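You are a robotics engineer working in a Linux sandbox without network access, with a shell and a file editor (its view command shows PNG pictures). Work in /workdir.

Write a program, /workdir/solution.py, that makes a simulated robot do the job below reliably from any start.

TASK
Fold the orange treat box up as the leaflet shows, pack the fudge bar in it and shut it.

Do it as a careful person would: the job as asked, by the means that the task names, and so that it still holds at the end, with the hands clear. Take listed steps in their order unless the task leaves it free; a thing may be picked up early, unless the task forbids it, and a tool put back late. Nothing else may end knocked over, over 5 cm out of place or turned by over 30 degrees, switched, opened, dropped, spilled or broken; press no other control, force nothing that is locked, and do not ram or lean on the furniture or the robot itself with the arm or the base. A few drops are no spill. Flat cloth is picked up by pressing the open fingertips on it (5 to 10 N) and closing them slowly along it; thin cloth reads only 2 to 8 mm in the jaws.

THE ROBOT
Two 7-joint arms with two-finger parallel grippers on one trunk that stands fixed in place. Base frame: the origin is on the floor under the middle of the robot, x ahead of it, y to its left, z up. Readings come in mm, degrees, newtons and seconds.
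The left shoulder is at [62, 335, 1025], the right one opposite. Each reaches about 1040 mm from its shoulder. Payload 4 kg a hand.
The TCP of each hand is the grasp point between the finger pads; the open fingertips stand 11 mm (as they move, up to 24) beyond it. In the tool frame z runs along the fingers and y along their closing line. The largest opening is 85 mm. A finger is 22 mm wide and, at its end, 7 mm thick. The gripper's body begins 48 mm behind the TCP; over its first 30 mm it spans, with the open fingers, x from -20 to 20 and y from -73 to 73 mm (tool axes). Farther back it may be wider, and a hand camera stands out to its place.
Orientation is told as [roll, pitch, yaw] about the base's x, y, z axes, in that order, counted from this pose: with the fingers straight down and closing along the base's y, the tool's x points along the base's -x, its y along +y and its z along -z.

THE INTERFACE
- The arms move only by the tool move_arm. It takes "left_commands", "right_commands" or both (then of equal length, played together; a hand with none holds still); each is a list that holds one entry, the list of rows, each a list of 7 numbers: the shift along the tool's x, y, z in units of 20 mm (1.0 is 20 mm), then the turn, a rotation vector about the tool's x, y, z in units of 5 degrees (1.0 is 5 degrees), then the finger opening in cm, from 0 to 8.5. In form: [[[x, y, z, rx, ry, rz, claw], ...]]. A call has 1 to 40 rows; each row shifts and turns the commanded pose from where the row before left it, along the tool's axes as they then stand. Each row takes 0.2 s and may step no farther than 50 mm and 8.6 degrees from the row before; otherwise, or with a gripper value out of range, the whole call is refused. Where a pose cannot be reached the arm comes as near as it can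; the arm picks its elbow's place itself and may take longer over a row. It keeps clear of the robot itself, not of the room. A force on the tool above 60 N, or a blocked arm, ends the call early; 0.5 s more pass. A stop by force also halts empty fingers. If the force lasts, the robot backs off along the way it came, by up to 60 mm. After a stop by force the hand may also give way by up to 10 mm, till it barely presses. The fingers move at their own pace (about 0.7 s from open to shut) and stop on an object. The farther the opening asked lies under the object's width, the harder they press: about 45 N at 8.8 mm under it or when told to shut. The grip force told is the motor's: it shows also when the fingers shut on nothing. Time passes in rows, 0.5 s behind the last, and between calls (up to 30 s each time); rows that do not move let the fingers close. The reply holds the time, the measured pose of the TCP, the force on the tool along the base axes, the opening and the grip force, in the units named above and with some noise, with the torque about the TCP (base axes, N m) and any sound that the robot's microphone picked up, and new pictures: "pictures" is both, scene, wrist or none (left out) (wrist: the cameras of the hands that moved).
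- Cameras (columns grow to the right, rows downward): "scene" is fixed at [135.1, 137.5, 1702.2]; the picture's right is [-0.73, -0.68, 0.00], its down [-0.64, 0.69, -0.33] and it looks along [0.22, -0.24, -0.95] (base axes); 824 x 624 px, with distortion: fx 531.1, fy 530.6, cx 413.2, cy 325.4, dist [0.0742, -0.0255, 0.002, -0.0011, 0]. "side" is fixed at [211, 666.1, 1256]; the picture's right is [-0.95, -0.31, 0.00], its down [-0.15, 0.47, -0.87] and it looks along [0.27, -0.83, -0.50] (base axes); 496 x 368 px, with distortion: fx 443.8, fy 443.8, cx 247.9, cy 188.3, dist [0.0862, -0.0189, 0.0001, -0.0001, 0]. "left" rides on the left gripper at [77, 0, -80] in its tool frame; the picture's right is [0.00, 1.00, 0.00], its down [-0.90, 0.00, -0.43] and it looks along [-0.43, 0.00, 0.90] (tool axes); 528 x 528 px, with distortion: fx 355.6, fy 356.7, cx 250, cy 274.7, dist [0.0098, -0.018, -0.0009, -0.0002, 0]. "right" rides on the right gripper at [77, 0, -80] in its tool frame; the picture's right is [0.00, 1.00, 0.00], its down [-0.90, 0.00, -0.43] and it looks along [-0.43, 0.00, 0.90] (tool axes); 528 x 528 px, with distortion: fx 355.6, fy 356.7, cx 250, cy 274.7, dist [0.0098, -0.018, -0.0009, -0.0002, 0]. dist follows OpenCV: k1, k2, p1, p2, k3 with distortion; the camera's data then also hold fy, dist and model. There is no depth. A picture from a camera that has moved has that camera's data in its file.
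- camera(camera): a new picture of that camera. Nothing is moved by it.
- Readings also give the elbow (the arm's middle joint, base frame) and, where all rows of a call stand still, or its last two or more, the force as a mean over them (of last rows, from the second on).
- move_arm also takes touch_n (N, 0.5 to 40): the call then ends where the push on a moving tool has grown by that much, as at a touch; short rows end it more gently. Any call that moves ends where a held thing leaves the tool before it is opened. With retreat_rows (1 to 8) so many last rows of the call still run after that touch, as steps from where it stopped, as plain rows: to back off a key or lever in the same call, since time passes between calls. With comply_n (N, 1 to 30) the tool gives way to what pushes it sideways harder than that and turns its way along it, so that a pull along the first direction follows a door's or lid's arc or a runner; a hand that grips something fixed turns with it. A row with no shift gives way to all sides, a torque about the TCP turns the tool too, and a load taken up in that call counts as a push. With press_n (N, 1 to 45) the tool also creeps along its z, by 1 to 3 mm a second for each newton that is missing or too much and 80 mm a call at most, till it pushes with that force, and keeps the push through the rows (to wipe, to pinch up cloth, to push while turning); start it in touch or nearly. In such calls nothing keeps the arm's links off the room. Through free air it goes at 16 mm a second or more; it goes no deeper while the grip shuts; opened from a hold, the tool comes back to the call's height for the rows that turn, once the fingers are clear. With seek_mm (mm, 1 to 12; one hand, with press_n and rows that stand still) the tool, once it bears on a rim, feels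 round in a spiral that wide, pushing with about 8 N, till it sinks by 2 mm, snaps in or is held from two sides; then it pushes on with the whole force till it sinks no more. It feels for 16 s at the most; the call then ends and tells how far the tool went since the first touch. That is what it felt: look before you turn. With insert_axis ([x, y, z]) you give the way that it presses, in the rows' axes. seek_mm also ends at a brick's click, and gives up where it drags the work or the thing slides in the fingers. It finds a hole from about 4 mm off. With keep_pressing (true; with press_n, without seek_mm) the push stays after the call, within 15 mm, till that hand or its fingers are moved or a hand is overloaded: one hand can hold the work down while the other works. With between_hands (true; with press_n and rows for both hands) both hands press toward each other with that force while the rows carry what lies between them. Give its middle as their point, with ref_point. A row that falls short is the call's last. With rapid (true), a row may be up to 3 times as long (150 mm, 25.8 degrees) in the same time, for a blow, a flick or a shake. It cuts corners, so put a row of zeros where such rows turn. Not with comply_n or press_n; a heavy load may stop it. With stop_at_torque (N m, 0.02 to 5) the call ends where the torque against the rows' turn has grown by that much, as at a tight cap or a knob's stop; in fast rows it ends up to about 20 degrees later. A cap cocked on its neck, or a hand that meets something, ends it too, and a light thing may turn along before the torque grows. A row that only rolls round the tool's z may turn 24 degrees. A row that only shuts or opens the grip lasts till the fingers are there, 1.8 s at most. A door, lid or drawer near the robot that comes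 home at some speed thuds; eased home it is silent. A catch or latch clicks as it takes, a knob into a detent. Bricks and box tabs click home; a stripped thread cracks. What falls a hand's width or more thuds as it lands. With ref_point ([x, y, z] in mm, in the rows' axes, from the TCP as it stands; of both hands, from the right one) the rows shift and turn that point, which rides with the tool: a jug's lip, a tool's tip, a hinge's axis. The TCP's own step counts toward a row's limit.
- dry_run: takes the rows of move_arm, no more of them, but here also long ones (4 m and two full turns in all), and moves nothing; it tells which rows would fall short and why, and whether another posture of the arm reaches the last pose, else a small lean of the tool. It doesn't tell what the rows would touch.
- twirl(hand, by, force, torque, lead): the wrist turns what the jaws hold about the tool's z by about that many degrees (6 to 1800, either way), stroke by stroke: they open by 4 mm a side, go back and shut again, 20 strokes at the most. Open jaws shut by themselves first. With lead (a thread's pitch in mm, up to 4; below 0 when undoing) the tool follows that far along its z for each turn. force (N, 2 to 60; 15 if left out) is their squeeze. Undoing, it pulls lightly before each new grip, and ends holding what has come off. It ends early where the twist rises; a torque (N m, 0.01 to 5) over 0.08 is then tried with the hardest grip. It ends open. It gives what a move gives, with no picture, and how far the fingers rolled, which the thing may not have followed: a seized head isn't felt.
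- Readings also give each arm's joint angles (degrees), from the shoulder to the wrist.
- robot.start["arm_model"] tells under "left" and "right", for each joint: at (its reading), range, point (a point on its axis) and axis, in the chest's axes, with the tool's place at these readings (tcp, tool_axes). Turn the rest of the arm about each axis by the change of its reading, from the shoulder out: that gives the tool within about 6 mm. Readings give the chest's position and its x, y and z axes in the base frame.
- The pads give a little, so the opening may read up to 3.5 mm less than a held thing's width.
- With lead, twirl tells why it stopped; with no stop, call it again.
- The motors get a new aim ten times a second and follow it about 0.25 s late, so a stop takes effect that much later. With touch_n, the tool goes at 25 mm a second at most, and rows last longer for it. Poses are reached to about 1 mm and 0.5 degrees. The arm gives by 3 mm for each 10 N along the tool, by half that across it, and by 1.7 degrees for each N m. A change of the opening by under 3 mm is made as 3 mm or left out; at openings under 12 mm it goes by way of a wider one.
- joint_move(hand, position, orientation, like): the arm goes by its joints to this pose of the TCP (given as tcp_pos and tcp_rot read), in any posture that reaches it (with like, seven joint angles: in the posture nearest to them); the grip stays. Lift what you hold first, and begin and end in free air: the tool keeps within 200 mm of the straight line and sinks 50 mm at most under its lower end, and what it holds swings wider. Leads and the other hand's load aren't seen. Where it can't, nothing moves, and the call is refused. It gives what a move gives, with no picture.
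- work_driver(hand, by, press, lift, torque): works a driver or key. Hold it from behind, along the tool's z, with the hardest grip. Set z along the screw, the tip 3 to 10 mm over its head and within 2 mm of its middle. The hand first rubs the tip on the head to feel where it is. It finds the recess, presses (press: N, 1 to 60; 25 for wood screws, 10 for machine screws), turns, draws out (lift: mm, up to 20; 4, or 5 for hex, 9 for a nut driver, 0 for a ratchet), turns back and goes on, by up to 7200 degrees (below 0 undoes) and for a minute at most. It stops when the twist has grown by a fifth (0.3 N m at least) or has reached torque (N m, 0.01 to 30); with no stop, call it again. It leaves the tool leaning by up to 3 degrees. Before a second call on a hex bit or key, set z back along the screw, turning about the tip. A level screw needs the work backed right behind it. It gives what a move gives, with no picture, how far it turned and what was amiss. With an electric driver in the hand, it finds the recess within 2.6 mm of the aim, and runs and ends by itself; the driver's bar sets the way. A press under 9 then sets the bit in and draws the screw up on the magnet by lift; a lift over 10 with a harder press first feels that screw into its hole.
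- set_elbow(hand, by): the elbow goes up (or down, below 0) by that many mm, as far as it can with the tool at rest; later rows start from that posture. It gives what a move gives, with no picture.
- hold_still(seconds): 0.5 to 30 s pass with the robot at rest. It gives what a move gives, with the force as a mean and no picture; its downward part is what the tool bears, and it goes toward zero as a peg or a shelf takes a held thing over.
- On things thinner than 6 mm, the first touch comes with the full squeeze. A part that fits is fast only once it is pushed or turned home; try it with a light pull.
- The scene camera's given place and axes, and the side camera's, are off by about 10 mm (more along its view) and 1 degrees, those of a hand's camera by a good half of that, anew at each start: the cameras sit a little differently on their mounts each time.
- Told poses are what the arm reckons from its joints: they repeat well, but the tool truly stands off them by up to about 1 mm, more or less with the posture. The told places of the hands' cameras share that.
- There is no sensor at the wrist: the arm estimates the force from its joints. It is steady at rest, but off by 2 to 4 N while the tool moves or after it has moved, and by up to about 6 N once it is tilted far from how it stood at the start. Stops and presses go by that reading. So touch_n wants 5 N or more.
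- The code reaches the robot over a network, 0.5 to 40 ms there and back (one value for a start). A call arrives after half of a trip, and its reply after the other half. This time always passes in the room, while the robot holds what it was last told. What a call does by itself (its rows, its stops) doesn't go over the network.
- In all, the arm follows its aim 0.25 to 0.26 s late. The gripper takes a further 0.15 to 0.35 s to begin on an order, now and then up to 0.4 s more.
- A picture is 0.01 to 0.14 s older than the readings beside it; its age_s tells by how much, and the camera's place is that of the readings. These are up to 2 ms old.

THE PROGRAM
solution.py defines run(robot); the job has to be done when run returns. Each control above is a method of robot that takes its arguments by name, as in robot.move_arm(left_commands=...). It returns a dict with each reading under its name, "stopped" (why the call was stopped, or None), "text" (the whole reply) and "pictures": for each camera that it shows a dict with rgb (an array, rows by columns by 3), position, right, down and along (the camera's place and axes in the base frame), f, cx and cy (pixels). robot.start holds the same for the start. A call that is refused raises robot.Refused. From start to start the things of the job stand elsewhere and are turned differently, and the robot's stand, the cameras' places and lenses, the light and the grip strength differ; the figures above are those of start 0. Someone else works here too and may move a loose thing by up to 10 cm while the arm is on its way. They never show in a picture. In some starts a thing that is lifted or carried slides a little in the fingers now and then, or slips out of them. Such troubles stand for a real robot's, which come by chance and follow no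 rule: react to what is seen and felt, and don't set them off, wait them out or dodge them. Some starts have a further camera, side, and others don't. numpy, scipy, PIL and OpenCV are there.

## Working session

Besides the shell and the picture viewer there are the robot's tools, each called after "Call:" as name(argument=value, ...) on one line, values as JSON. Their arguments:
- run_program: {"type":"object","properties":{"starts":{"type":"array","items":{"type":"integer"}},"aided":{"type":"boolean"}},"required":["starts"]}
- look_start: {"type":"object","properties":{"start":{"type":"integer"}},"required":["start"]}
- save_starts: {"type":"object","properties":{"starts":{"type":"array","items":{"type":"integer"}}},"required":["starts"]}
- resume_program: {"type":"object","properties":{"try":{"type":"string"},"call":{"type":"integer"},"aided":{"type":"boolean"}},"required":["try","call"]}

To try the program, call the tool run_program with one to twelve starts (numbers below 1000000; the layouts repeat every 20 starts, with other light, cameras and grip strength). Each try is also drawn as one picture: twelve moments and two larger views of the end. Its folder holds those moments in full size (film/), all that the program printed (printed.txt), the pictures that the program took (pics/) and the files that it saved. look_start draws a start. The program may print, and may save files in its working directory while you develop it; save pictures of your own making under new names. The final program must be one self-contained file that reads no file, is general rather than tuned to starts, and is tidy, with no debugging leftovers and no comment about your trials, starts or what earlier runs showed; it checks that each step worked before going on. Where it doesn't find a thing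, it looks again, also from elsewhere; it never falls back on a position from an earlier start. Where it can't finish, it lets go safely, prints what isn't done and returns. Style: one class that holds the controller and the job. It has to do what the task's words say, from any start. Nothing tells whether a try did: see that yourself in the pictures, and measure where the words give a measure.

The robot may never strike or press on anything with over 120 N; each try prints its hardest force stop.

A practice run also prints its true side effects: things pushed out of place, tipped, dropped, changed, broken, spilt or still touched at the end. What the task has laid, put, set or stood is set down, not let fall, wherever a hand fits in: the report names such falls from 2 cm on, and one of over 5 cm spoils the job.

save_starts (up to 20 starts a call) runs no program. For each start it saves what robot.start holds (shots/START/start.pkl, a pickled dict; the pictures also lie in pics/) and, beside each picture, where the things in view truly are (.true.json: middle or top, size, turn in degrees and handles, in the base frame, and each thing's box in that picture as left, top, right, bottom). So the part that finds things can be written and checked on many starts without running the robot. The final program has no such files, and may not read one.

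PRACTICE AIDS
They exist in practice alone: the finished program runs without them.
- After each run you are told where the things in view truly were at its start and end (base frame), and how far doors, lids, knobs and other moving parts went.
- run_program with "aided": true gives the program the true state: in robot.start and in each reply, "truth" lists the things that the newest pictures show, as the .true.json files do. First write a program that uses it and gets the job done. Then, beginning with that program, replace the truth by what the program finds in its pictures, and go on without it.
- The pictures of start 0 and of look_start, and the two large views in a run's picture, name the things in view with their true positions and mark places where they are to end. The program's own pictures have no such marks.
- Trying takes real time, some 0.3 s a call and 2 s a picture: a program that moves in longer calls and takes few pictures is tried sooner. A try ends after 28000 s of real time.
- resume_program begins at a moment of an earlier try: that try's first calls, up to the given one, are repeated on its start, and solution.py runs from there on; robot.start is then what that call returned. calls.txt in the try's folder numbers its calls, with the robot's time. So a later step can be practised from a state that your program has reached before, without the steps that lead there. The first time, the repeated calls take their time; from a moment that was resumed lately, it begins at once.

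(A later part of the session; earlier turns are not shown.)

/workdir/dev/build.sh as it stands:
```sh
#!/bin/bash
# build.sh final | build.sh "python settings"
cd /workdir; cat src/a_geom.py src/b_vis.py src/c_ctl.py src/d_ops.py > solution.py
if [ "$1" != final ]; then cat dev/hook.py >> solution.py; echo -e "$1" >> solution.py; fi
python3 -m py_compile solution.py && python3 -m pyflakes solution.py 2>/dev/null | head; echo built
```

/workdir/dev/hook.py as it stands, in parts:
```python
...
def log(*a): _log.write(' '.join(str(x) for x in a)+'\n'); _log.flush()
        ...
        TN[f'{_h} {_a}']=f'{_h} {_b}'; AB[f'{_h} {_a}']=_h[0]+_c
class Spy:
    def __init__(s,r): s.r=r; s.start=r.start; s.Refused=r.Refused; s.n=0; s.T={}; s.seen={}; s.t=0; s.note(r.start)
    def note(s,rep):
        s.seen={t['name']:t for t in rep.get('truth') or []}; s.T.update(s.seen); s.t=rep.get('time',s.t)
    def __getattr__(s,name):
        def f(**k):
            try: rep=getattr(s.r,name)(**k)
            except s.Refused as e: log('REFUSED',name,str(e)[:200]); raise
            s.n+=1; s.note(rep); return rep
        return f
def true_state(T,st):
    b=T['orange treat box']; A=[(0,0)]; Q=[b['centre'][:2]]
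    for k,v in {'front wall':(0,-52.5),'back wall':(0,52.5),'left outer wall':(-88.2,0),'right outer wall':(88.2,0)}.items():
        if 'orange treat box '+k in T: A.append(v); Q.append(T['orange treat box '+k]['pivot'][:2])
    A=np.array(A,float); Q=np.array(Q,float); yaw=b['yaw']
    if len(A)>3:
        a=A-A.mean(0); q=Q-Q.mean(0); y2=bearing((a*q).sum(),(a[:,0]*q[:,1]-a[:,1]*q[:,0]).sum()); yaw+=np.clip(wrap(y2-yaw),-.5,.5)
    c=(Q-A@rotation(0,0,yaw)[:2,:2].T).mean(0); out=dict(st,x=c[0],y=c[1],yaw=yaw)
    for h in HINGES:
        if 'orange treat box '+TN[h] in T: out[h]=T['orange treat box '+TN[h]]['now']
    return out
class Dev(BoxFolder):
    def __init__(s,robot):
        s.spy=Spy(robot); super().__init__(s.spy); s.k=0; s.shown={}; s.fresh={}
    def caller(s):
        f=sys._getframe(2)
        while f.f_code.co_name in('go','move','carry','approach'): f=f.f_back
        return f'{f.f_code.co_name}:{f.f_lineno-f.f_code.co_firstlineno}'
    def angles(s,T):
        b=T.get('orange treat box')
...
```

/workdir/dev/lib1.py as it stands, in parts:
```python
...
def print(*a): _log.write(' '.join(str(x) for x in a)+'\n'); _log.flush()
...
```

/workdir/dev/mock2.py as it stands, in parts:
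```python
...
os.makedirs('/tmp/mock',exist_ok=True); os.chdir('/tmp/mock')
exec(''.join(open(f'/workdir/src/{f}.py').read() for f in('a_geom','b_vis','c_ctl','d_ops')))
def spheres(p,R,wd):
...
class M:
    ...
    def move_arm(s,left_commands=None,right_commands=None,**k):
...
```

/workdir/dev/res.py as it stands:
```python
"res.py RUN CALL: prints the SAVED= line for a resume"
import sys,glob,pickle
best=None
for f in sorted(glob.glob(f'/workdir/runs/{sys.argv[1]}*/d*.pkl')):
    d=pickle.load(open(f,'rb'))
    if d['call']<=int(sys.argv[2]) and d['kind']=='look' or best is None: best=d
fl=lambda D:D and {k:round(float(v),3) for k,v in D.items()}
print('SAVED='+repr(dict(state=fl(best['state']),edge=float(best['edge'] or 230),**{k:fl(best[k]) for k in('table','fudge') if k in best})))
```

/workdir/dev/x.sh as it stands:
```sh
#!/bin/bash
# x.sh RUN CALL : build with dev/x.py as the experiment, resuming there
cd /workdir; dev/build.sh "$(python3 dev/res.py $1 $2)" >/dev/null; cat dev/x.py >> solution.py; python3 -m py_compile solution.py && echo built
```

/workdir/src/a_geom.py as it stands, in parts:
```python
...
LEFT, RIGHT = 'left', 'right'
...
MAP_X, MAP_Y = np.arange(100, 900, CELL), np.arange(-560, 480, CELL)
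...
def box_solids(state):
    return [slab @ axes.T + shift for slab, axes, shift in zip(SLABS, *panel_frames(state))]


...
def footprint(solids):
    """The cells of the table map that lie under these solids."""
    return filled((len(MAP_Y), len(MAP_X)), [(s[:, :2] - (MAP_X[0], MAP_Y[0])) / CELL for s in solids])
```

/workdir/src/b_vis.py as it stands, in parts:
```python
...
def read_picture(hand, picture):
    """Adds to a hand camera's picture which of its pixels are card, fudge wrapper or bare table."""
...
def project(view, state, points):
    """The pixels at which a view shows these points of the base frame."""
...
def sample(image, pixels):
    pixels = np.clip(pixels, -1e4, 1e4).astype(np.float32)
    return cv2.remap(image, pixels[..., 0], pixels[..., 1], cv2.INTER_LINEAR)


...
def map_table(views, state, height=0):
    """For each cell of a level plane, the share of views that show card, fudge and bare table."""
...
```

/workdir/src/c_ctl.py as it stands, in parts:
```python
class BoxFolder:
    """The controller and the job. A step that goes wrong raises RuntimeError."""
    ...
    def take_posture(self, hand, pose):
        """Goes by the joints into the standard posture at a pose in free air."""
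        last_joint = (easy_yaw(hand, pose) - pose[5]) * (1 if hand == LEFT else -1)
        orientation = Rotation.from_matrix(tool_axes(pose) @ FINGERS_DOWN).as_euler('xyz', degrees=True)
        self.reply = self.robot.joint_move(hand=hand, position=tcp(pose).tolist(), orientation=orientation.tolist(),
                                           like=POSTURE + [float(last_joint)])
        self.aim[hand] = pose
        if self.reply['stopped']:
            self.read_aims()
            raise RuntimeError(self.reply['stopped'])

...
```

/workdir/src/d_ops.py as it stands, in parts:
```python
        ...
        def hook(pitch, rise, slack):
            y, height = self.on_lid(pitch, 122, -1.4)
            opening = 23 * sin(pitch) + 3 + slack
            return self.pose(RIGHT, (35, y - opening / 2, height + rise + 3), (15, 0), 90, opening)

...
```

Call:
resume_program(try="046_start5", call=30, aided=false)

```text
start 5: the program ran to its end; ended at 97 s after 27 calls; force stops 0; side effects: fudge bar is still touched; picture: runs/047_start5/film.png
truly, at the start (base frame, mm): orange treat box middle [442.0, -63.0, 741.0], turned 150.0 degrees; fudge bar middle [441.0, 186.0, 751.0], turned -56.0 degrees; orange treat box inside top [440.0, -66.0, 743.0], turned 150.0 degrees; orange treat box left lid wing middle [449.0, -243.0, 741.0], turned to 0.0 degrees (shut 90.0, open 0.0); orange treat box left back ear middle [498.0, -182.0, 741.0], turned to 0.0 degrees (shut 90.0, open 0.0); orange treat box right front ear middle [386.0, 56.0, 741.0], turned to -0.0 degrees (shut 90.0, open 0.0); orange treat box lid middle [367.0, -196.0, 741.0], turned to -0.0 degrees (shut 90.0, open 0.0); orange treat box left wall top middle [565.0, -133.0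, 741.0], turned to 0.0 degrees (shut 90.0, open 0.0); orange treat box left outer wall middle [541.0, -119.0, 741.0], turned to -0.0 degrees (shut 90.0, open 0.0); orange treat box back wall middle [404.0, -130.0, 741.0], turned to -0.0 degrees (shut 90.0, open 0.0); orange treat box left inner wall middle [589.0, -146.0, 741.0], turned to 0.0 degrees (shut 90.0, open 0.0); orange treat box front wall middle [480.0, 4.0, 741.0], turned to 0.0 degrees (shut 90.0, open 0.0); orange treat box tuck flap middle [331.0, -258.0, 741.0], turned to -0.0 degrees (shut 90.0, open 0.0); orange pumpkin t-shirt middle [545.0, 510.0, 742.0], its own corners (two of the hem, then the upper outer ends) [[332.0, 650.0, 742.0], [348.0, 349.0, 742.0], [658.0, 285.0, 743.0], [634.0, 745.0, 743.0]], the middle of its top edge [725.0, 520.0, 742.0], 100% lying open; orange treat box left front ear middle [573.0, -50.0, 741.0], turned to -0.0 degrees (shut 90.0, open 0.0); orange treat box right outer wall middle [344.0, -7.0, 741.0], turned to -0.0 degrees (shut 90.0, open 0.0)
truly, at the end (base frame, mm): orange treat box middle [442.0, -63.0, 741.0], turned 150.0 degrees; fudge bar middle [441.0, 186.0, 751.0], turned -55.0 degrees; orange treat box inside top [440.0, -66.0, 743.0], turned 150.0 degrees; orange treat box right front ear middle [386.0, 56.0, 741.0], turned to -0.0 degrees (shut 90.0, open 0.0); orange treat box front wall middle [480.0, 4.0, 741.0], turned to 0.0 degrees (shut 90.0, open 0.0); orange treat box right outer wall middle [344.0, -7.0, 741.0], turned to -0.0 degrees (shut 90.0, open 0.0); orange treat box right wall top middle [320.0, 7.0, 741.0], turned to -0.0 degrees (shut 90.0, open 0.0); orange treat box right inner wall middle [296.0, 20.0, 741.0], turned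 to -0.0 degrees (shut 90.0, open 0.0); orange treat box left front ear middle [573.0, -50.0, 741.0], turned to -0.0 degrees (shut 90.0, open 0.0); orange treat box left lid wing middle [449.0, -243.0, 741.0], turned to 0.0 degrees (shut 90.0, open 0.0); orange treat box lid middle [367.0, -196.0, 741.0], turned to -0.0 degrees (shut 90.0, open 0.0); orange treat box tuck flap middle [331.0, -258.0, 741.0], turned to -0.0 degrees (shut 90.0, open 0.0); orange treat box right back ear middle [311.0, -76.0, 741.0], turned to 0.0 degrees (shut 90.0, open 0.0); orange treat box left back ear middle [498.0, -182.0, 741.0], turned to 0.0 degrees (shut 90.0, open 0.0); orange treat box back wall middle [404.0, -130.0, 741.0], turned to -0.0 degrees (shut 90.0, open 0.0); orange treat box left outer wall middle [541.0, -119.0, 741.0], turned to -0.0 degrees (shut 90.0, open 0.0)
truly, parts that move: orange treat box left lid wing turns from 90 (shut) to 0 (open) degrees: 0 at the start, 0 to 0 on the way, 0 at the end; orange treat box left back ear turns from 90 (shut) to 0 (open) degrees: 0 at the start, 0 to 0 on the way, 0 at the end; orange treat box right front ear turns from 90 (shut) to 0 (open) degrees: -0 at the start, -0 to -0 on the way, -0 at the end; orange treat box lid turns from 90 (shut) to 0 (open) degrees: -0 at the start, -0 to -0 on the way, -0 at the end; orange treat box left wall top turns from 90 (shut) to 0 (open) degrees: 0 at the start, 0 to 0 on the way, 0 at the end; orange treat box left outer wall turns from 90 (shut) to 0 (open) degrees: -0 at the start, -0 to -0 on the way, -0 at the end; orange treat box back wall turns from 90 (shut) to 0 (open) degrees: -0 at the start, -0 to -0 on the way, -0 at the end; orange treat box left inner wall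 turns from 90 (shut) to 0 (open) degrees: 0 at the start, 0 to 0 on the way, 0 at the end
The box is folded, packed and shut.
```

```bash
cd /workdir && dev/L "^grip" | tr '\n' ';'; dev/L "held|left the" | head -3
```

```text
/workdir/runs/047_start5;grip 66 66.4 0.1;grip 56 56.3 0.1;grip 52 52.4 0.0;grip 48 48.4 0.1;grip 52 52.4 0.0;grip 47 47.5 0.9;grip 52 52.4 0.1;grip 46 46.0 5.0;grip 52 51.9 0.1;grip 45 46.4 4.5;grip 45 46.4 4.4;grip 45 46.4 4.1;grip 52 51.9 0.1;grip 44.5 45.5 7.4;grip 52 52.4 0.0;grip 44 45.5 7.2;grip 44 45.5 7.4;grip 52 52.4 0.1;grip 43.5 45.5 7.9;grip 52 52.4 0.1;grip 43 45.5 9.2;grip 52 51.9 0.1;grip 45 46.4 3.9;grip 52 52.4 0.1;grip 45 46.0 2.7;/workdir/runs/047_start5
```

```bash
cd /workdir && cat > dev/x.py <<'EOF'
LIVE=True
def work(s):
    p=s.aim[LEFT].copy()
    def raw(ws,dz=0):
        r=s.robot.move_arm(left_commands=[[[0,0,dz/20,0,0,0,w/10] for w in ws]]); log('grip',ws,dz,r['left_width'],r['left_grasp_force'],r['left_wrist_force'],r['stopped'])
    for k in range(3):
        raw((66,56,56,56,45,45,45,45)); raw((45,)); raw((45,45),-6.5); raw((45,45),6.5); raw((80,)*5)
    for k in range(2):
        raw((66,56,56,56,52,52,52,52)); raw((45,)*4); raw((45,45),-6.5); raw((45,45),6.5); raw((80,)*5)
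Dev.work=work
EOF
dev/x.sh 046_start5 30
```

```text
built
```

Call:
resume_program(try="046_start5", call=30, aided=false)

```text
start 5: the program ran to its end; ended at 101 s after 25 calls; force stops 0; side effects: none; picture: runs/048_start5/film.png
truly, at the start (base frame, mm): orange treat box middle [442.0, -63.0, 741.0], turned 150.0 degrees; fudge bar middle [441.0, 186.0, 751.0], turned -56.0 degrees; orange treat box inside top [440.0, -66.0, 743.0], turned 150.0 degrees; orange treat box left lid wing middle [449.0, -243.0, 741.0], turned to 0.0 degrees (shut 90.0, open 0.0); orange treat box left back ear middle [498.0, -182.0, 741.0], turned to 0.0 degrees (shut 90.0, open 0.0); orange treat box right front ear middle [386.0, 56.0, 741.0], turned to -0.0 degrees (shut 90.0, open 0.0); orange treat box lid middle [367.0, -196.0, 741.0], turned to -0.0 degrees (shut 90.0, open 0.0); orange treat box left wall top middle [565.0, -133.0, 741.0], turned to 0.0 degrees (shut 90.0, open 0.0); orange treat box left outer wall middle [541.0, -119.0, 741.0], turned to -0.0 degrees (shut 90.0, open 0.0); orange treat box back wall middle [404.0, -130.0, 741.0], turned to -0.0 degrees (shut 90.0, open 0.0); orange treat box left inner wall middle [589.0, -146.0, 741.0], turned to 0.0 degrees (shut 90.0, open 0.0); orange treat box front wall middle [480.0, 4.0, 741.0], turned to 0.0 degrees (shut 90.0, open 0.0); orange treat box tuck flap middle [331.0, -258.0, 741.0], turned to -0.0 degrees (shut 90.0, open 0.0); orange pumpkin t-shirt middle [545.0, 510.0, 742.0], its own corners (two of the hem, then the upper outer ends) [[332.0, 650.0, 742.0], [348.0, 349.0, 742.0], [658.0, 285.0, 743.0], [634.0, 745.0, 743.0]], the middle of its top edge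 [725.0, 520.0, 742.0], 100% lying open; orange treat box left front ear middle [573.0, -50.0, 741.0], turned to -0.0 degrees (shut 90.0, open 0.0); orange treat box right outer wall middle [344.0, -7.0, 741.0], turned to -0.0 degrees (shut 90.0, open 0.0)
truly, at the end (base frame, mm): orange treat box middle [442.0, -63.0, 741.0], turned 150.0 degrees; fudge bar middle [441.0, 186.0, 751.0], turned -55.0 degrees; orange treat box inside top [440.0, -66.0, 743.0], turned 150.0 degrees; orange treat box right front ear middle [386.0, 56.0, 741.0], turned to -0.0 degrees (shut 90.0, open 0.0); orange treat box front wall middle [480.0, 4.0, 741.0], turned to 0.0 degrees (shut 90.0, open 0.0); orange treat box right outer wall middle [344.0, -7.0, 741.0], turned to -0.0 degrees (shut 90.0, open 0.0); orange treat box right wall top middle [320.0, 7.0, 741.0], turned to -0.0 degrees (shut 90.0, open 0.0); orange treat box right inner wall middle [296.0, 20.0, 741.0], turned to -0.0 degrees (shut 90.0, open 0.0); orange treat box left front ear middle [573.0, -50.0, 741.0], turned to -0.0 degrees (shut 90.0, open 0.0); orange treat box left lid wing middle [449.0, -243.0, 741.0], turned to 0.0 degrees (shut 90.0, open 0.0); orange treat box lid middle [367.0, -196.0, 741.0], turned to -0.0 degrees (shut 90.0, open 0.0); orange treat box right back ear middle [311.0, -76.0, 741.0], turned to 0.0 degrees (shut 90.0, open 0.0); orange treat box tuck flap middle [331.0, -258.0, 741.0], turned to -0.0 degrees (shut 90.0, open 0.0); orange treat box left back ear middle [498.0, -182.0, 741.0], turned to 0.0 degrees (shut 90.0, open 0.0); orange treat box back wall middle [404.0, -130.0, 741.0], turned to -0.0 degrees (shut 90.0, open 0.0); orange treat box left outer wall middle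 [541.0, -119.0, 741.0], turned to -0.0 degrees (shut 90.0, open 0.0)
truly, parts that move: orange treat box left lid wing turns from 90 (shut) to 0 (open) degrees: 0 at the start, 0 to 0 on the way, 0 at the end; orange treat box left back ear turns from 90 (shut) to 0 (open) degrees: 0 at the start, 0 to 0 on the way, 0 at the end; orange treat box right front ear turns from 90 (shut) to 0 (open) degrees: -0 at the start, -0 to -0 on the way, -0 at the end; orange treat box lid turns from 90 (shut) to 0 (open) degrees: -0 at the start, -0 to -0 on the way, -0 at the end; orange treat box left wall top turns from 90 (shut) to 0 (open) degrees: 0 at the start, 0 to 0 on the way, 0 at the end; orange treat box left outer wall turns from 90 (shut) to 0 (open) degrees: -0 at the start, -0 to -0 on the way, -0 at the end; orange treat box back wall turns from 90 (shut) to 0 (open) degrees: -0 at the start, -0 to -0 on the way, -0 at the end; orange treat box left inner wall turns from 90 (shut) to 0 (open) degrees: 0 at the start, 0 to 0 on the way, 0 at the end
The box is folded, packed and shut.
```

```bash
cd /workdir && dev/L "^grip" | grep -v "80, 80"
```

```text
/workdir/runs/048_start5
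grip (66, 56, 56, 56, 45, 45, 45, 45) 0 45.1 0.1 [0.3, -0.7, 1.2] stopped in row 8 (left hand): the held thing left the tool
grip (45,) 0 45.5 0.1 [0.2, -0.6, 1.2] None
grip (45, 45) -6.5 45.5 0.1 [-0.2, -1.3, -1.1] None
grip (45, 45) 6.5 45.5 0.3 [0.6, -1.6, -0.2] None
grip (66, 56, 56, 56, 45, 45, 45, 45) 0 44.9 1.6 [0.5, -1.5, -0.1] None
grip (45,) 0 44.9 1.3 [0.5, -1.4, -0.2] None
grip (45, 45) -6.5 44.9 1.3 [0.0, -0.7, -2.2] None
grip (45, 45) 6.5 45.1 1.0 [1.0, -0.1, 0.5] None
grip (66, 56, 56, 56, 45, 45, 45, 45) 0 45.1 0.9 [0.9, -0.9, 0.1] None
grip (45,) 0 45.1 0.1 [1.0, -0.9, 0.1] None
grip (45, 45) -6.5 45.1 0.1 [-0.8, -0.9, -1.2] None
grip (45, 45) 6.5 45.1 1.1 [0.3, -0.3, -0.5] None
grip (66, 56, 56, 56, 52, 52, 52, 52) 0 51.9 0.0 [0.3, -0.5, -1.3] None
grip (45, 45, 45, 45) 0 45.5 0.8 [0.2, -0.5, -1.5] None
grip (45, 45) -6.5 45.1 0.1 [-0.3, -0.3, -1.6] None
grip (45, 45) 6.5 45.1 0.5 [-1.4, -0.9, 0.0] None
grip (66, 56, 56, 56, 52, 52, 52, 52) 0 52.4 0.1 [-1.2, -0.9, -1.2] None
grip (45, 45, 45, 45) 0 45.5 0.4 [-1.3, -0.9, -1.3] None
grip (45, 45) -6.5 45.5 0.2 [-0.1, -0.2, -1.3] None
grip (45, 45) 6.5 45.5 0.3 [0.7, -0.9, 0.7] None
```

```bash
cd /workdir && cat > dev/x.py <<'EOF'
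LIVE=True
def work(s):
    def raw(ws,dz=0,pic=False):
        r=s.robot.move_arm(left_commands=[[[0,0,dz/20,0,0,0,w/10] for w in ws]],**(dict(pictures='wrist') if pic else {})); log('grip',ws,dz,r['left_width'],r['left_grasp_force'],r['stopped'],s.spy.seen.get('fudge bar') if pic else '')
    raw((80,),-5,True)
    raw((66,56,56,56,52,52,52,52)); raw((45,)*4,0,True); raw((56,)*4); raw((45,)*4); raw((66,)*4); raw((45,)*4,0,True); raw((80,)*5); raw((66,56,56,56,45,45,45,45),0,True)
    raw((52,)*4); raw((43,)*4); raw((52,)*4); raw((41,)*4,0,True)
Dev.work=work
EOF
dev/x.sh 046_start5 30
```

```text
built
```

Call:
resume_program(try="046_start5", call=30, aided=true)

```text
start 5: the program ran to its end; ended at 85 s after 13 calls; force stops 0; side effects: fudge bar is still touched; picture: runs/049_start5/film.png
truly, at the start (base frame, mm): orange treat box middle [442.0, -63.0, 741.0], turned 150.0 degrees; fudge bar middle [441.0, 186.0, 751.0], turned -56.0 degrees; orange treat box inside top [440.0, -66.0, 743.0], turned 150.0 degrees; orange treat box left lid wing middle [449.0, -243.0, 741.0], turned to 0.0 degrees (shut 90.0, open 0.0); orange treat box left back ear middle [498.0, -182.0, 741.0], turned to 0.0 degrees (shut 90.0, open 0.0); orange treat box right front ear middle [386.0, 56.0, 741.0], turned to -0.0 degrees (shut 90.0, open 0.0); orange treat box lid middle [367.0, -196.0, 741.0], turned to -0.0 degrees (shut 90.0, open 0.0); orange treat box left wall top middle [565.0, -133.0, 741.0], turned to 0.0 degrees (shut 90.0, open 0.0); orange treat box left outer wall middle [541.0, -119.0, 741.0], turned to -0.0 degrees (shut 90.0, open 0.0); orange treat box back wall middle [404.0, -130.0, 741.0], turned to -0.0 degrees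 (shut 90.0, open 0.0); orange treat box left inner wall middle [589.0, -146.0, 741.0], turned to 0.0 degrees (shut 90.0, open 0.0); orange treat box front wall middle [480.0, 4.0, 741.0], turned to 0.0 degrees (shut 90.0, open 0.0); orange treat box tuck flap middle [331.0, -258.0, 741.0], turned to -0.0 degrees (shut 90.0, open 0.0); orange pumpkin t-shirt middle [545.0, 510.0, 742.0], its own corners (two of the hem, then the upper outer ends) [[332.0, 650.0, 742.0], [348.0, 349.0, 742.0], [658.0, 285.0, 743.0], [634.0, 745.0, 743.0]], the middle of its top edge [725.0, 520.0, 742.0], 100% lying open; orange treat box left front ear middle [573.0, -50.0, 741.0], turned to -0.0 degrees (shut 90.0, open 0.0); orange treat box right outer wall middle [344.0, -7.0, 741.0], turned to -0.0 degrees (shut 90.0, open 0.0)
truly, at the end (base frame, mm): orange treat box middle [442.0, -63.0, 741.0], turned 150.0 degrees; fudge bar middle [441.0, 186.0, 751.0], turned -55.0 degrees; orange treat box inside top [440.0, -66.0, 743.0], turned 150.0 degrees; orange treat box right front ear middle [386.0, 56.0, 741.0], turned to -0.0 degrees (shut 90.0, open 0.0); orange treat box front wall middle [480.0, 4.0, 741.0], turned to 0.0 degrees (shut 90.0, open 0.0); orange treat box right outer wall middle [344.0, -7.0, 741.0], turned to -0.0 degrees (shut 90.0, open 0.0); orange treat box right wall top middle [320.0, 7.0, 741.0], turned to -0.0 degrees (shut 90.0, open 0.0); orange treat box right inner wall middle [296.0, 20.0, 741.0], turned to -0.0 degrees (shut 90.0, open 0.0); orange treat box left front ear middle [573.0, -50.0, 741.0], turned to -0.0 degrees (shut 90.0, open 0.0); orange treat box left lid wing middle [449.0, -243.0, 741.0], turned to 0.0 degrees (shut 90.0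, open 0.0); orange treat box lid middle [367.0, -196.0, 741.0], turned to -0.0 degrees (shut 90.0, open 0.0); orange treat box right back ear middle [311.0, -76.0, 741.0], turned to 0.0 degrees (shut 90.0, open 0.0); orange treat box tuck flap middle [331.0, -258.0, 741.0], turned to -0.0 degrees (shut 90.0, open 0.0); orange treat box left back ear middle [498.0, -182.0, 741.0], turned to 0.0 degrees (shut 90.0, open 0.0); orange treat box back wall middle [404.0, -130.0, 741.0], turned to -0.0 degrees (shut 90.0, open 0.0); orange treat box left outer wall middle [541.0, -119.0, 741.0], turned to -0.0 degrees (shut 90.0, open 0.0)
truly, parts that move: orange treat box left lid wing turns from 90 (shut) to 0 (open) degrees: 0 at the start, 0 to 0 on the way, 0 at the end; orange treat box left back ear turns from 90 (shut) to 0 (open) degrees: 0 at the start, 0 to 0 on the way, 0 at the end; orange treat box right front ear turns from 90 (shut) to 0 (open) degrees: -0 at the start, -0 to -0 on the way, -0 at the end; orange treat box lid turns from 90 (shut) to 0 (open) degrees: -0 at the start, -0 to -0 on the way, -0 at the end; orange treat box left wall top turns from 90 (shut) to 0 (open) degrees: 0 at the start, 0 to 0 on the way, 0 at the end; orange treat box left outer wall turns from 90 (shut) to 0 (open) degrees: -0 at the start, -0 to -0 on the way, -0 at the end; orange treat box back wall turns from 90 (shut) to 0 (open) degrees: -0 at the start, -0 to -0 on the way, -0 at the end; orange treat box left inner wall turns from 90 (shut) to 0 (open) degrees: 0 at the start, 0 to 0 on the way, 0 at the end
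The box is folded, packed and shut.
```

```bash
cd /workdir && dev/L "^grip" "" 330| grep -v "80, 80"; ls runs/049_start5/pics | grep png
```

```text
/workdir/runs/049_start5
grip (80,) -5 80.3 0.1 None {'name': 'fudge bar', 'centre': [441.0, 186.0, 751.0], 'size': [100.0, 48.0, 22.0], 'yaw': -56.0, 'tilt': 0, 'foot_top_z': [740.0, 762.0]}
grip (66, 56, 56, 56, 52, 52, 52, 52) 0 52.4 0.1 None 
grip (45, 45, 45, 45) 0 46.0 5.3 None {'name': 'fudge bar', 'centre': [441.0, 186.0, 751.0], 'size': [100.0, 48.0, 22.0], 'yaw': -55.0, 'tilt': 0, 'foot_top_z': [740.0, 762.0]}
grip (56, 56, 56, 56) 0 56.1 0.1 None 
grip (45, 45, 45, 45) 0 46.4 4.6 None 
grip (66, 66, 66, 66) 0 66.0 0.1 None 
grip (45, 45, 45, 45) 0 46.4 4.2 None {'name': 'fudge bar', 'centre': [441.0, 186.0, 751.0], 'size': [100.0, 48.0, 22.0], 'yaw': -55.0, 'tilt': 0, 'foot_top_z': [740.0, 762.0]}
grip (66, 56, 56, 56, 45, 45, 45, 45) 0 46.4 5.5 stopped in row 8 (left hand): the held thing left the tool
grip (52, 52, 52, 52) 0 52.4 0.0 None 
grip (43, 43, 43, 43) 0 45.1 10.3 None 
grip (52, 52, 52, 52) 0 51.9 0.0 None 
grip (41, 41, 41, 41) 0 44.4 16.8 None {'name': 'fudge bar', 'centre': [441.0, 186.0, 751.0], 'size': [100.0, 48.0, 22.0], 'yaw': -55.0, 'tilt': 0, 'foot_top_z': [740.0, 762.0]}
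040_left.png
043_left.png
048_left.png
051_left.png
056_left.png
```

```bash
cd /workdir && cat > dev/x.py <<'EOF'
LIVE=True
def work(s):
    def raw(ws,dz=0,pic=False):
        r=s.robot.move_arm(left_commands=[[[0,0,dz/20,0,0,0,w/10] for w in ws]],**(dict(pictures='wrist') if pic else {})); log('grip',ws,dz,r['left_width'],r['left_grasp_force'],r['stopped'],s.spy.seen.get('fudge bar') if pic else '')
    raw((66,56,56,56,45,45,45,45),0,True)
    raw((52,)*4); raw((43,)*4); raw((52,)*4); raw((41,)*4,0,True); raw((52,)*4); raw((45,)*4); raw((52,)*4,-2); raw((45,)*4,0,True)
Dev.work=work
EOF
dev/x.sh 046_start5 30
```

```text
built
```

Call:
resume_program(try="046_start5", call=30, aided=true)

```text
start 5: the program ran to its end; ended at 77 s after 9 calls; force stops 0; side effects: fudge bar is still touched; picture: runs/050_start5/film.png
truly, at the start (base frame, mm): orange treat box middle [442.0, -63.0, 741.0], turned 150.0 degrees; fudge bar middle [441.0, 186.0, 751.0], turned -56.0 degrees; orange treat box inside top [440.0, -66.0, 743.0], turned 150.0 degrees; orange treat box left lid wing middle [449.0, -243.0, 741.0], turned to 0.0 degrees (shut 90.0, open 0.0); orange treat box left back ear middle [498.0, -182.0, 741.0], turned to 0.0 degrees (shut 90.0, open 0.0); orange treat box right front ear middle [386.0, 56.0, 741.0], turned to -0.0 degrees (shut 90.0, open 0.0); orange treat box lid middle [367.0, -196.0, 741.0], turned to -0.0 degrees (shut 90.0, open 0.0); orange treat box left wall top middle [565.0, -133.0, 741.0], turned to 0.0 degrees (shut 90.0, open 0.0); orange treat box left outer wall middle [541.0, -119.0, 741.0], turned to -0.0 degrees (shut 90.0, open 0.0); orange treat box back wall middle [404.0, -130.0,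 741.0], turned to -0.0 degrees (shut 90.0, open 0.0); orange treat box left inner wall middle [589.0, -146.0, 741.0], turned to 0.0 degrees (shut 90.0, open 0.0); orange treat box front wall middle [480.0, 4.0, 741.0], turned to 0.0 degrees (shut 90.0, open 0.0); orange treat box tuck flap middle [331.0, -258.0, 741.0], turned to -0.0 degrees (shut 90.0, open 0.0); orange pumpkin t-shirt middle [545.0, 510.0, 742.0], its own corners (two of the hem, then the upper outer ends) [[332.0, 650.0, 742.0], [348.0, 349.0, 742.0], [658.0, 285.0, 743.0], [634.0, 745.0, 743.0]], the middle of its top edge [725.0, 520.0, 742.0], 100% lying open; orange treat box left front ear middle [573.0, -50.0, 741.0], turned to -0.0 degrees (shut 90.0, open 0.0); orange treat box right outer wall middle [344.0, -7.0, 741.0], turned to -0.0 degrees (shut 90.0, open 0.0)
truly, at the end (base frame, mm): orange treat box middle [442.0, -63.0, 741.0], turned 150.0 degrees; fudge bar middle [441.0, 186.0, 751.0], turned -55.0 degrees; orange treat box inside top [440.0, -66.0, 743.0], turned 150.0 degrees; orange treat box right front ear middle [386.0, 56.0, 741.0], turned to -0.0 degrees (shut 90.0, open 0.0); orange treat box front wall middle [480.0, 4.0, 741.0], turned to 0.0 degrees (shut 90.0, open 0.0); orange treat box right outer wall middle [344.0, -7.0, 741.0], turned to -0.0 degrees (shut 90.0, open 0.0); orange treat box right wall top middle [320.0, 7.0, 741.0], turned to -0.0 degrees (shut 90.0, open 0.0); orange treat box right inner wall middle [296.0, 20.0, 741.0], turned to -0.0 degrees (shut 90.0, open 0.0); orange treat box left front ear middle [573.0, -50.0, 741.0], turned to -0.0 degrees (shut 90.0, open 0.0); orange treat box left lid wing middle [449.0, -243.0, 741.0],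 turned to 0.0 degrees (shut 90.0, open 0.0); orange treat box lid middle [367.0, -196.0, 741.0], turned to -0.0 degrees (shut 90.0, open 0.0); orange treat box tuck flap middle [331.0, -258.0, 741.0], turned to -0.0 degrees (shut 90.0, open 0.0); orange treat box right back ear middle [311.0, -76.0, 741.0], turned to 0.0 degrees (shut 90.0, open 0.0); orange treat box left back ear middle [498.0, -182.0, 741.0], turned to 0.0 degrees (shut 90.0, open 0.0); orange treat box back wall middle [404.0, -130.0, 741.0], turned to -0.0 degrees (shut 90.0, open 0.0); orange treat box left outer wall middle [541.0, -119.0, 741.0], turned to -0.0 degrees (shut 90.0, open 0.0)
truly, parts that move: orange treat box left lid wing turns from 90 (shut) to 0 (open) degrees: 0 at the start, 0 to 0 on the way, 0 at the end; orange treat box left back ear turns from 90 (shut) to 0 (open) degrees: 0 at the start, 0 to 0 on the way, 0 at the end; orange treat box right front ear turns from 90 (shut) to 0 (open) degrees: -0 at the start, -0 to -0 on the way, -0 at the end; orange treat box lid turns from 90 (shut) to 0 (open) degrees: -0 at the start, -0 to -0 on the way, -0 at the end; orange treat box left wall top turns from 90 (shut) to 0 (open) degrees: 0 at the start, 0 to 0 on the way, 0 at the end; orange treat box left outer wall turns from 90 (shut) to 0 (open) degrees: -0 at the start, -0 to -0 on the way, -0 at the end; orange treat box back wall turns from 90 (shut) to 0 (open) degrees: -0 at the start, -0 to -0 on the way, -0 at the end; orange treat box left inner wall turns from 90 (shut) to 0 (open) degrees: 0 at the start, 0 to 0 on the way, 0 at the end
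The box is folded, packed and shut.
```

```bash
cd /workdir && dev/L "^grip" "" 230| grep -v "52, 52"; python3 - <<'EOF'
import cv2,glob,numpy as np
f=sorted(glob.glob('/workdir/runs/050_start5/pics/*left.png'))[-3]; g=sorted(glob.glob('/workdir/runs/049_start5/pics/*left.png'))[1]
print(f,g); cv2.imwrite('/workdir/pics/m.png',np.hstack([cv2.imread(f)[200:],cv2.imread(g)[200:]]))
EOF
```

```text
/workdir/runs/050_start5
grip (66, 56, 56, 56, 45, 45, 45, 45) 0 45.1 0.1 stopped in row 8 (left hand): the held thing left the tool
grip (43, 43, 43, 43) 0 43.6 5.3 None 
grip (41, 41, 41, 41) 0 43.1 9.0 None {'name': 'fudge bar', 'centre': [441.0, 186.0, 751.0], 'size': [100.0, 48.0, 22.0], 'yaw': -55.0, 'tilt': 0, 'foot_top_z': [740.0, 762.0]}
grip (45, 45, 45, 45) 0 45.1 0.5 None 
grip (45, 45, 45, 45) 0 45.1 0.2 None {'name': 'fudge bar', 'centre': [441.0, 186.0, 751.0], 'size': [100.0, 48.0, 22.0], 'yaw': -55.0, 'tilt': 0, 'foot_top_z': [740.0, 762.0]}
/workdir/runs/050_start5/pics/040_left.png /workdir/runs/049_start5/pics/043_left.png
```

View /workdir/pics/m.png

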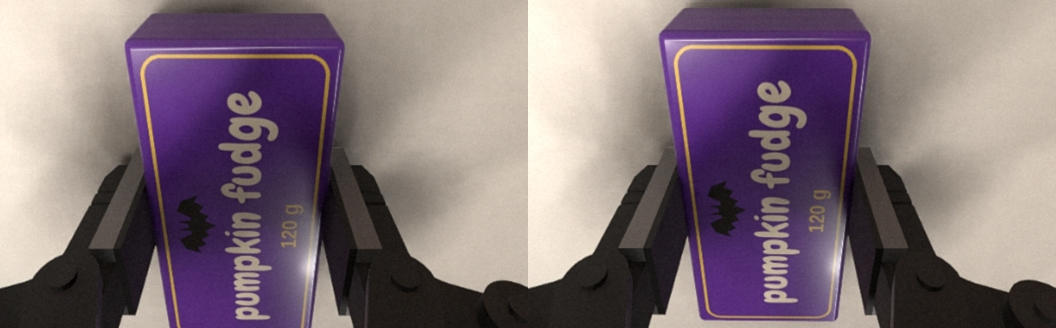

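```bash
cd /workdir
cat > dev/off.py <<'EOF'
"offline: load saved looks"
import sys,glob,json,pickle,os,numpy as np,cv2
sys.path.insert(0,'/workdir')
src=''.join(open(f'/workdir/src/{f}').read() for f in('a_geom.py','b_vis.py','c_ctl.py','d_ops.py'))
exec(compile(src,'sol','exec'))
hk=open('/workdir/dev/hook.py').read(); exec(hk[hk.index('TN={'):hk.index('class Spy')]+hk[hk.index('def true_state'):hk.index('class Dev')])
np.set_printoptions(precision=1,suppress=True,linewidth=200)
_idx={}
def pic_file(run,v):
    if run not in _idx:
        _idx[run]=[(f[:-5]+'.png',np.array(json.load(open(f))['position'])) for f in sorted(glob.glob(f'{run}/pics/*.json')) if 'true' not in f and not os.path.basename(f).startswith('000') and ('left' in f or 'right' in f)]
        ns=sorted({w['n'] for f in glob.glob(run+'/d*.pkl') for w in pickle.load(open(f,'rb'))['views']}); _idx[run,'n']=ns
    L=_idx[run]; ns=_idx[run,'n']; k=ns.index(v['n'])
    c=[i for i,(f,p) in enumerate(L) if v['hand'] in os.path.basename(f) and np.abs(p-v['position']).max()<0.06 and i>=k]
    return L[min(c)][0]
def load(f):
    d=pickle.load(open(f,'rb')); run=os.path.dirname(f)
    d['views']=[read_picture(v['hand'],dict(v,file=pic_file(run,v),rgb=cv2.imread(pic_file(run,v))[...,::-1].copy())) for v in d['views']]
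    if 'orange treat box' in d['fresh']:
        tr=true_state({**d['truth'],**d['fresh']},d['state']); tr.update({k:v for k,v in true_state(d['fresh'],d['state']).items() if k in('x','y','yaw')}); d['true']=tr
    return d
def folder(d):
    s=BoxFolder.__new__(BoxFolder); s.state=dict(d['state']); s.views=d['views']; s.edge=d['edge']; s.table=d.get('table'); s.fudge=d.get('fudge'); s.aim=d['aim']; s.clicked=set(); s.task=d['task']; return s
def draw(v,state,col=(0,255,0),img=None):
    img=v['rgb'][...,::-1].copy() if img is None else img
    for sl in box_solids(state): cv2.polylines(img,[np.round(project(v,state,sl[1::2])*16).astype(np.int32)],True,col,1,cv2.LINE_AA,4)
    return img
EOF
cat > dev/t2.py <<'EOF'
exec(open('/workdir/dev/off.py').read())
ims=[]
for run in('046_start0','042_start1','046_start5'):
    d=load(f'/workdir/runs/{run}/d001_fudge.pkl'); m=map_table(d['views'],d['state'])
    im=(np.dstack([m['light']+m['fudge'],m['light']+m['card']*.5,m['light']+m['card']]).clip(0,1)*255).astype(np.uint8)
    im[:,int((d['edge']-100)/4)]=(0,0,255); ims.append(cv2.resize(im.transpose(1,0,2)[::-1,::-1],None,fx=1.6,fy=1.6)); print(run,d['edge'],len(d['views']))
sc=[cv2.resize(cv2.imread(f'/workdir/runs/{r}/pics/000_scene.png'),(416,315)) for r in('046_start0','042_start1','046_start5')]
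cv2.imwrite('/workdir/pics/m.png',np.vstack([np.hstack(ims),np.hstack(sc)]))
EOF
python3 dev/t2.py
```

```text
046_start0 190.0 4
042_start1 198.0 4
046_start5 194.0 4
```

View /workdir/pics/m.png

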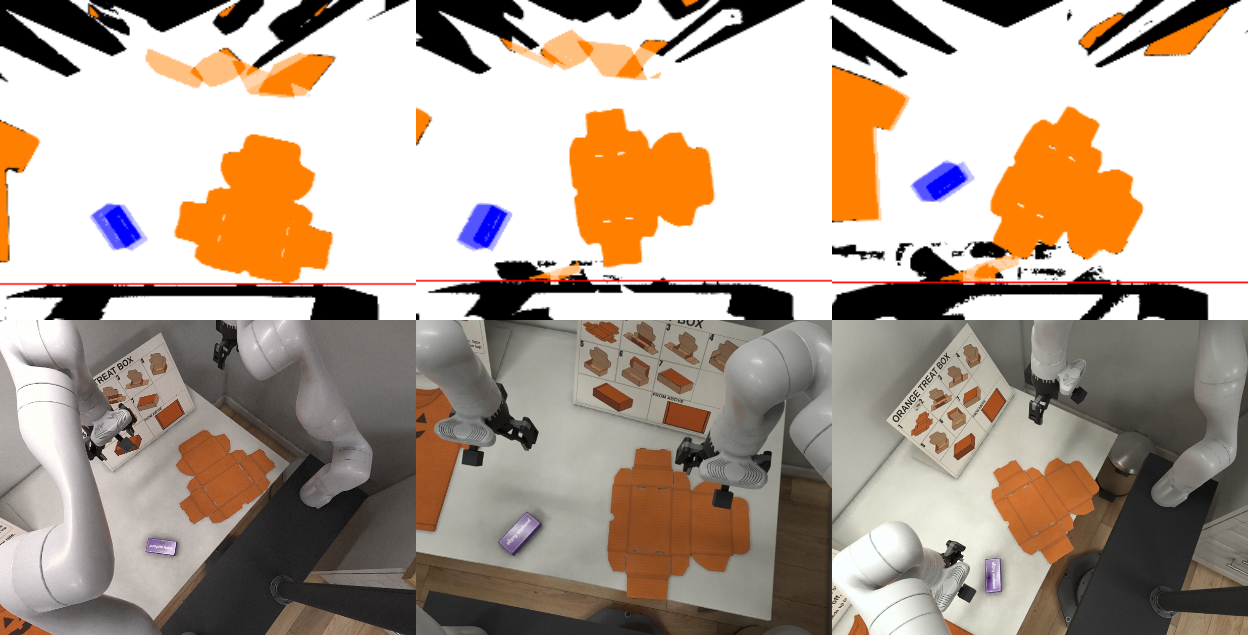

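```bash
cd /workdir && cat > dev/t2.py <<'EOF'
exec(open('/workdir/dev/off.py').read())
ims=[]
for run in('046_start0','042_start1','046_start5','046_start2','046_start3'):
    d=load(f'/workdir/runs/{run}/d001_fudge.pkl'); st=d['state']
    cells=np.stack([*np.meshgrid(MAP_X,MAP_Y),np.full((len(MAP_Y),len(MAP_X)),st['z'])],-1); col=[]
    for v in d['views'][2:]:
        im=sample(v['rgb'],project(v,st,cells))[...,::-1][:,:110]; col.append(im.transpose(1,0,2)[::-1,::-1])
    B=np.array([sample(v['blue'],project(v,st,cells)) for v in d['views']]); ok=(B>0)
    mean=B.sum(0)/np.maximum(ok.sum(0),1); col.append(np.dstack([(mean*200).clip(0,255).astype(np.uint8)]*3)[:,:110].transpose(1,0,2)[::-1,::-1])
    ims.append(np.vstack(col)); keep=(footprint(box_solids(st))==0)&(abs(MAP_Y[:,None]+30)<250)
    print(run,np.round(np.nanmedian(np.where(keep,mean,np.nan),0)[14:60:2]*100).astype(int))
cv2.imwrite('/workdir/pics/m.png',np.hstack(ims))
EOF
python3 dev/t2.py
```

```text
046_start0 [24 14 13 12 19 94 94 94 93 93 93 92 92 93 94 95 95 94 86 83 83 83 84]
042_start1 [ 28  25  16  17  20  27  30  30  31  34  31  31  98  98  98  99  99 100  99 100 100 100 100]
046_start5 [ 25  16  13  13  18  21  23  25  27  29  29  32  31  27  28  28  29  29  95  96  98 100 101]
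046_start2 [ 25  17  14  14  20  24  26  27  30  31  32  31  96  97  97  98  98  98  98  98  99 100 101]
046_start3 [12 12 13 18 20 21 24 26 26 25 41 89 90 91 91 88 87 79 78 77 75 74 74]
```

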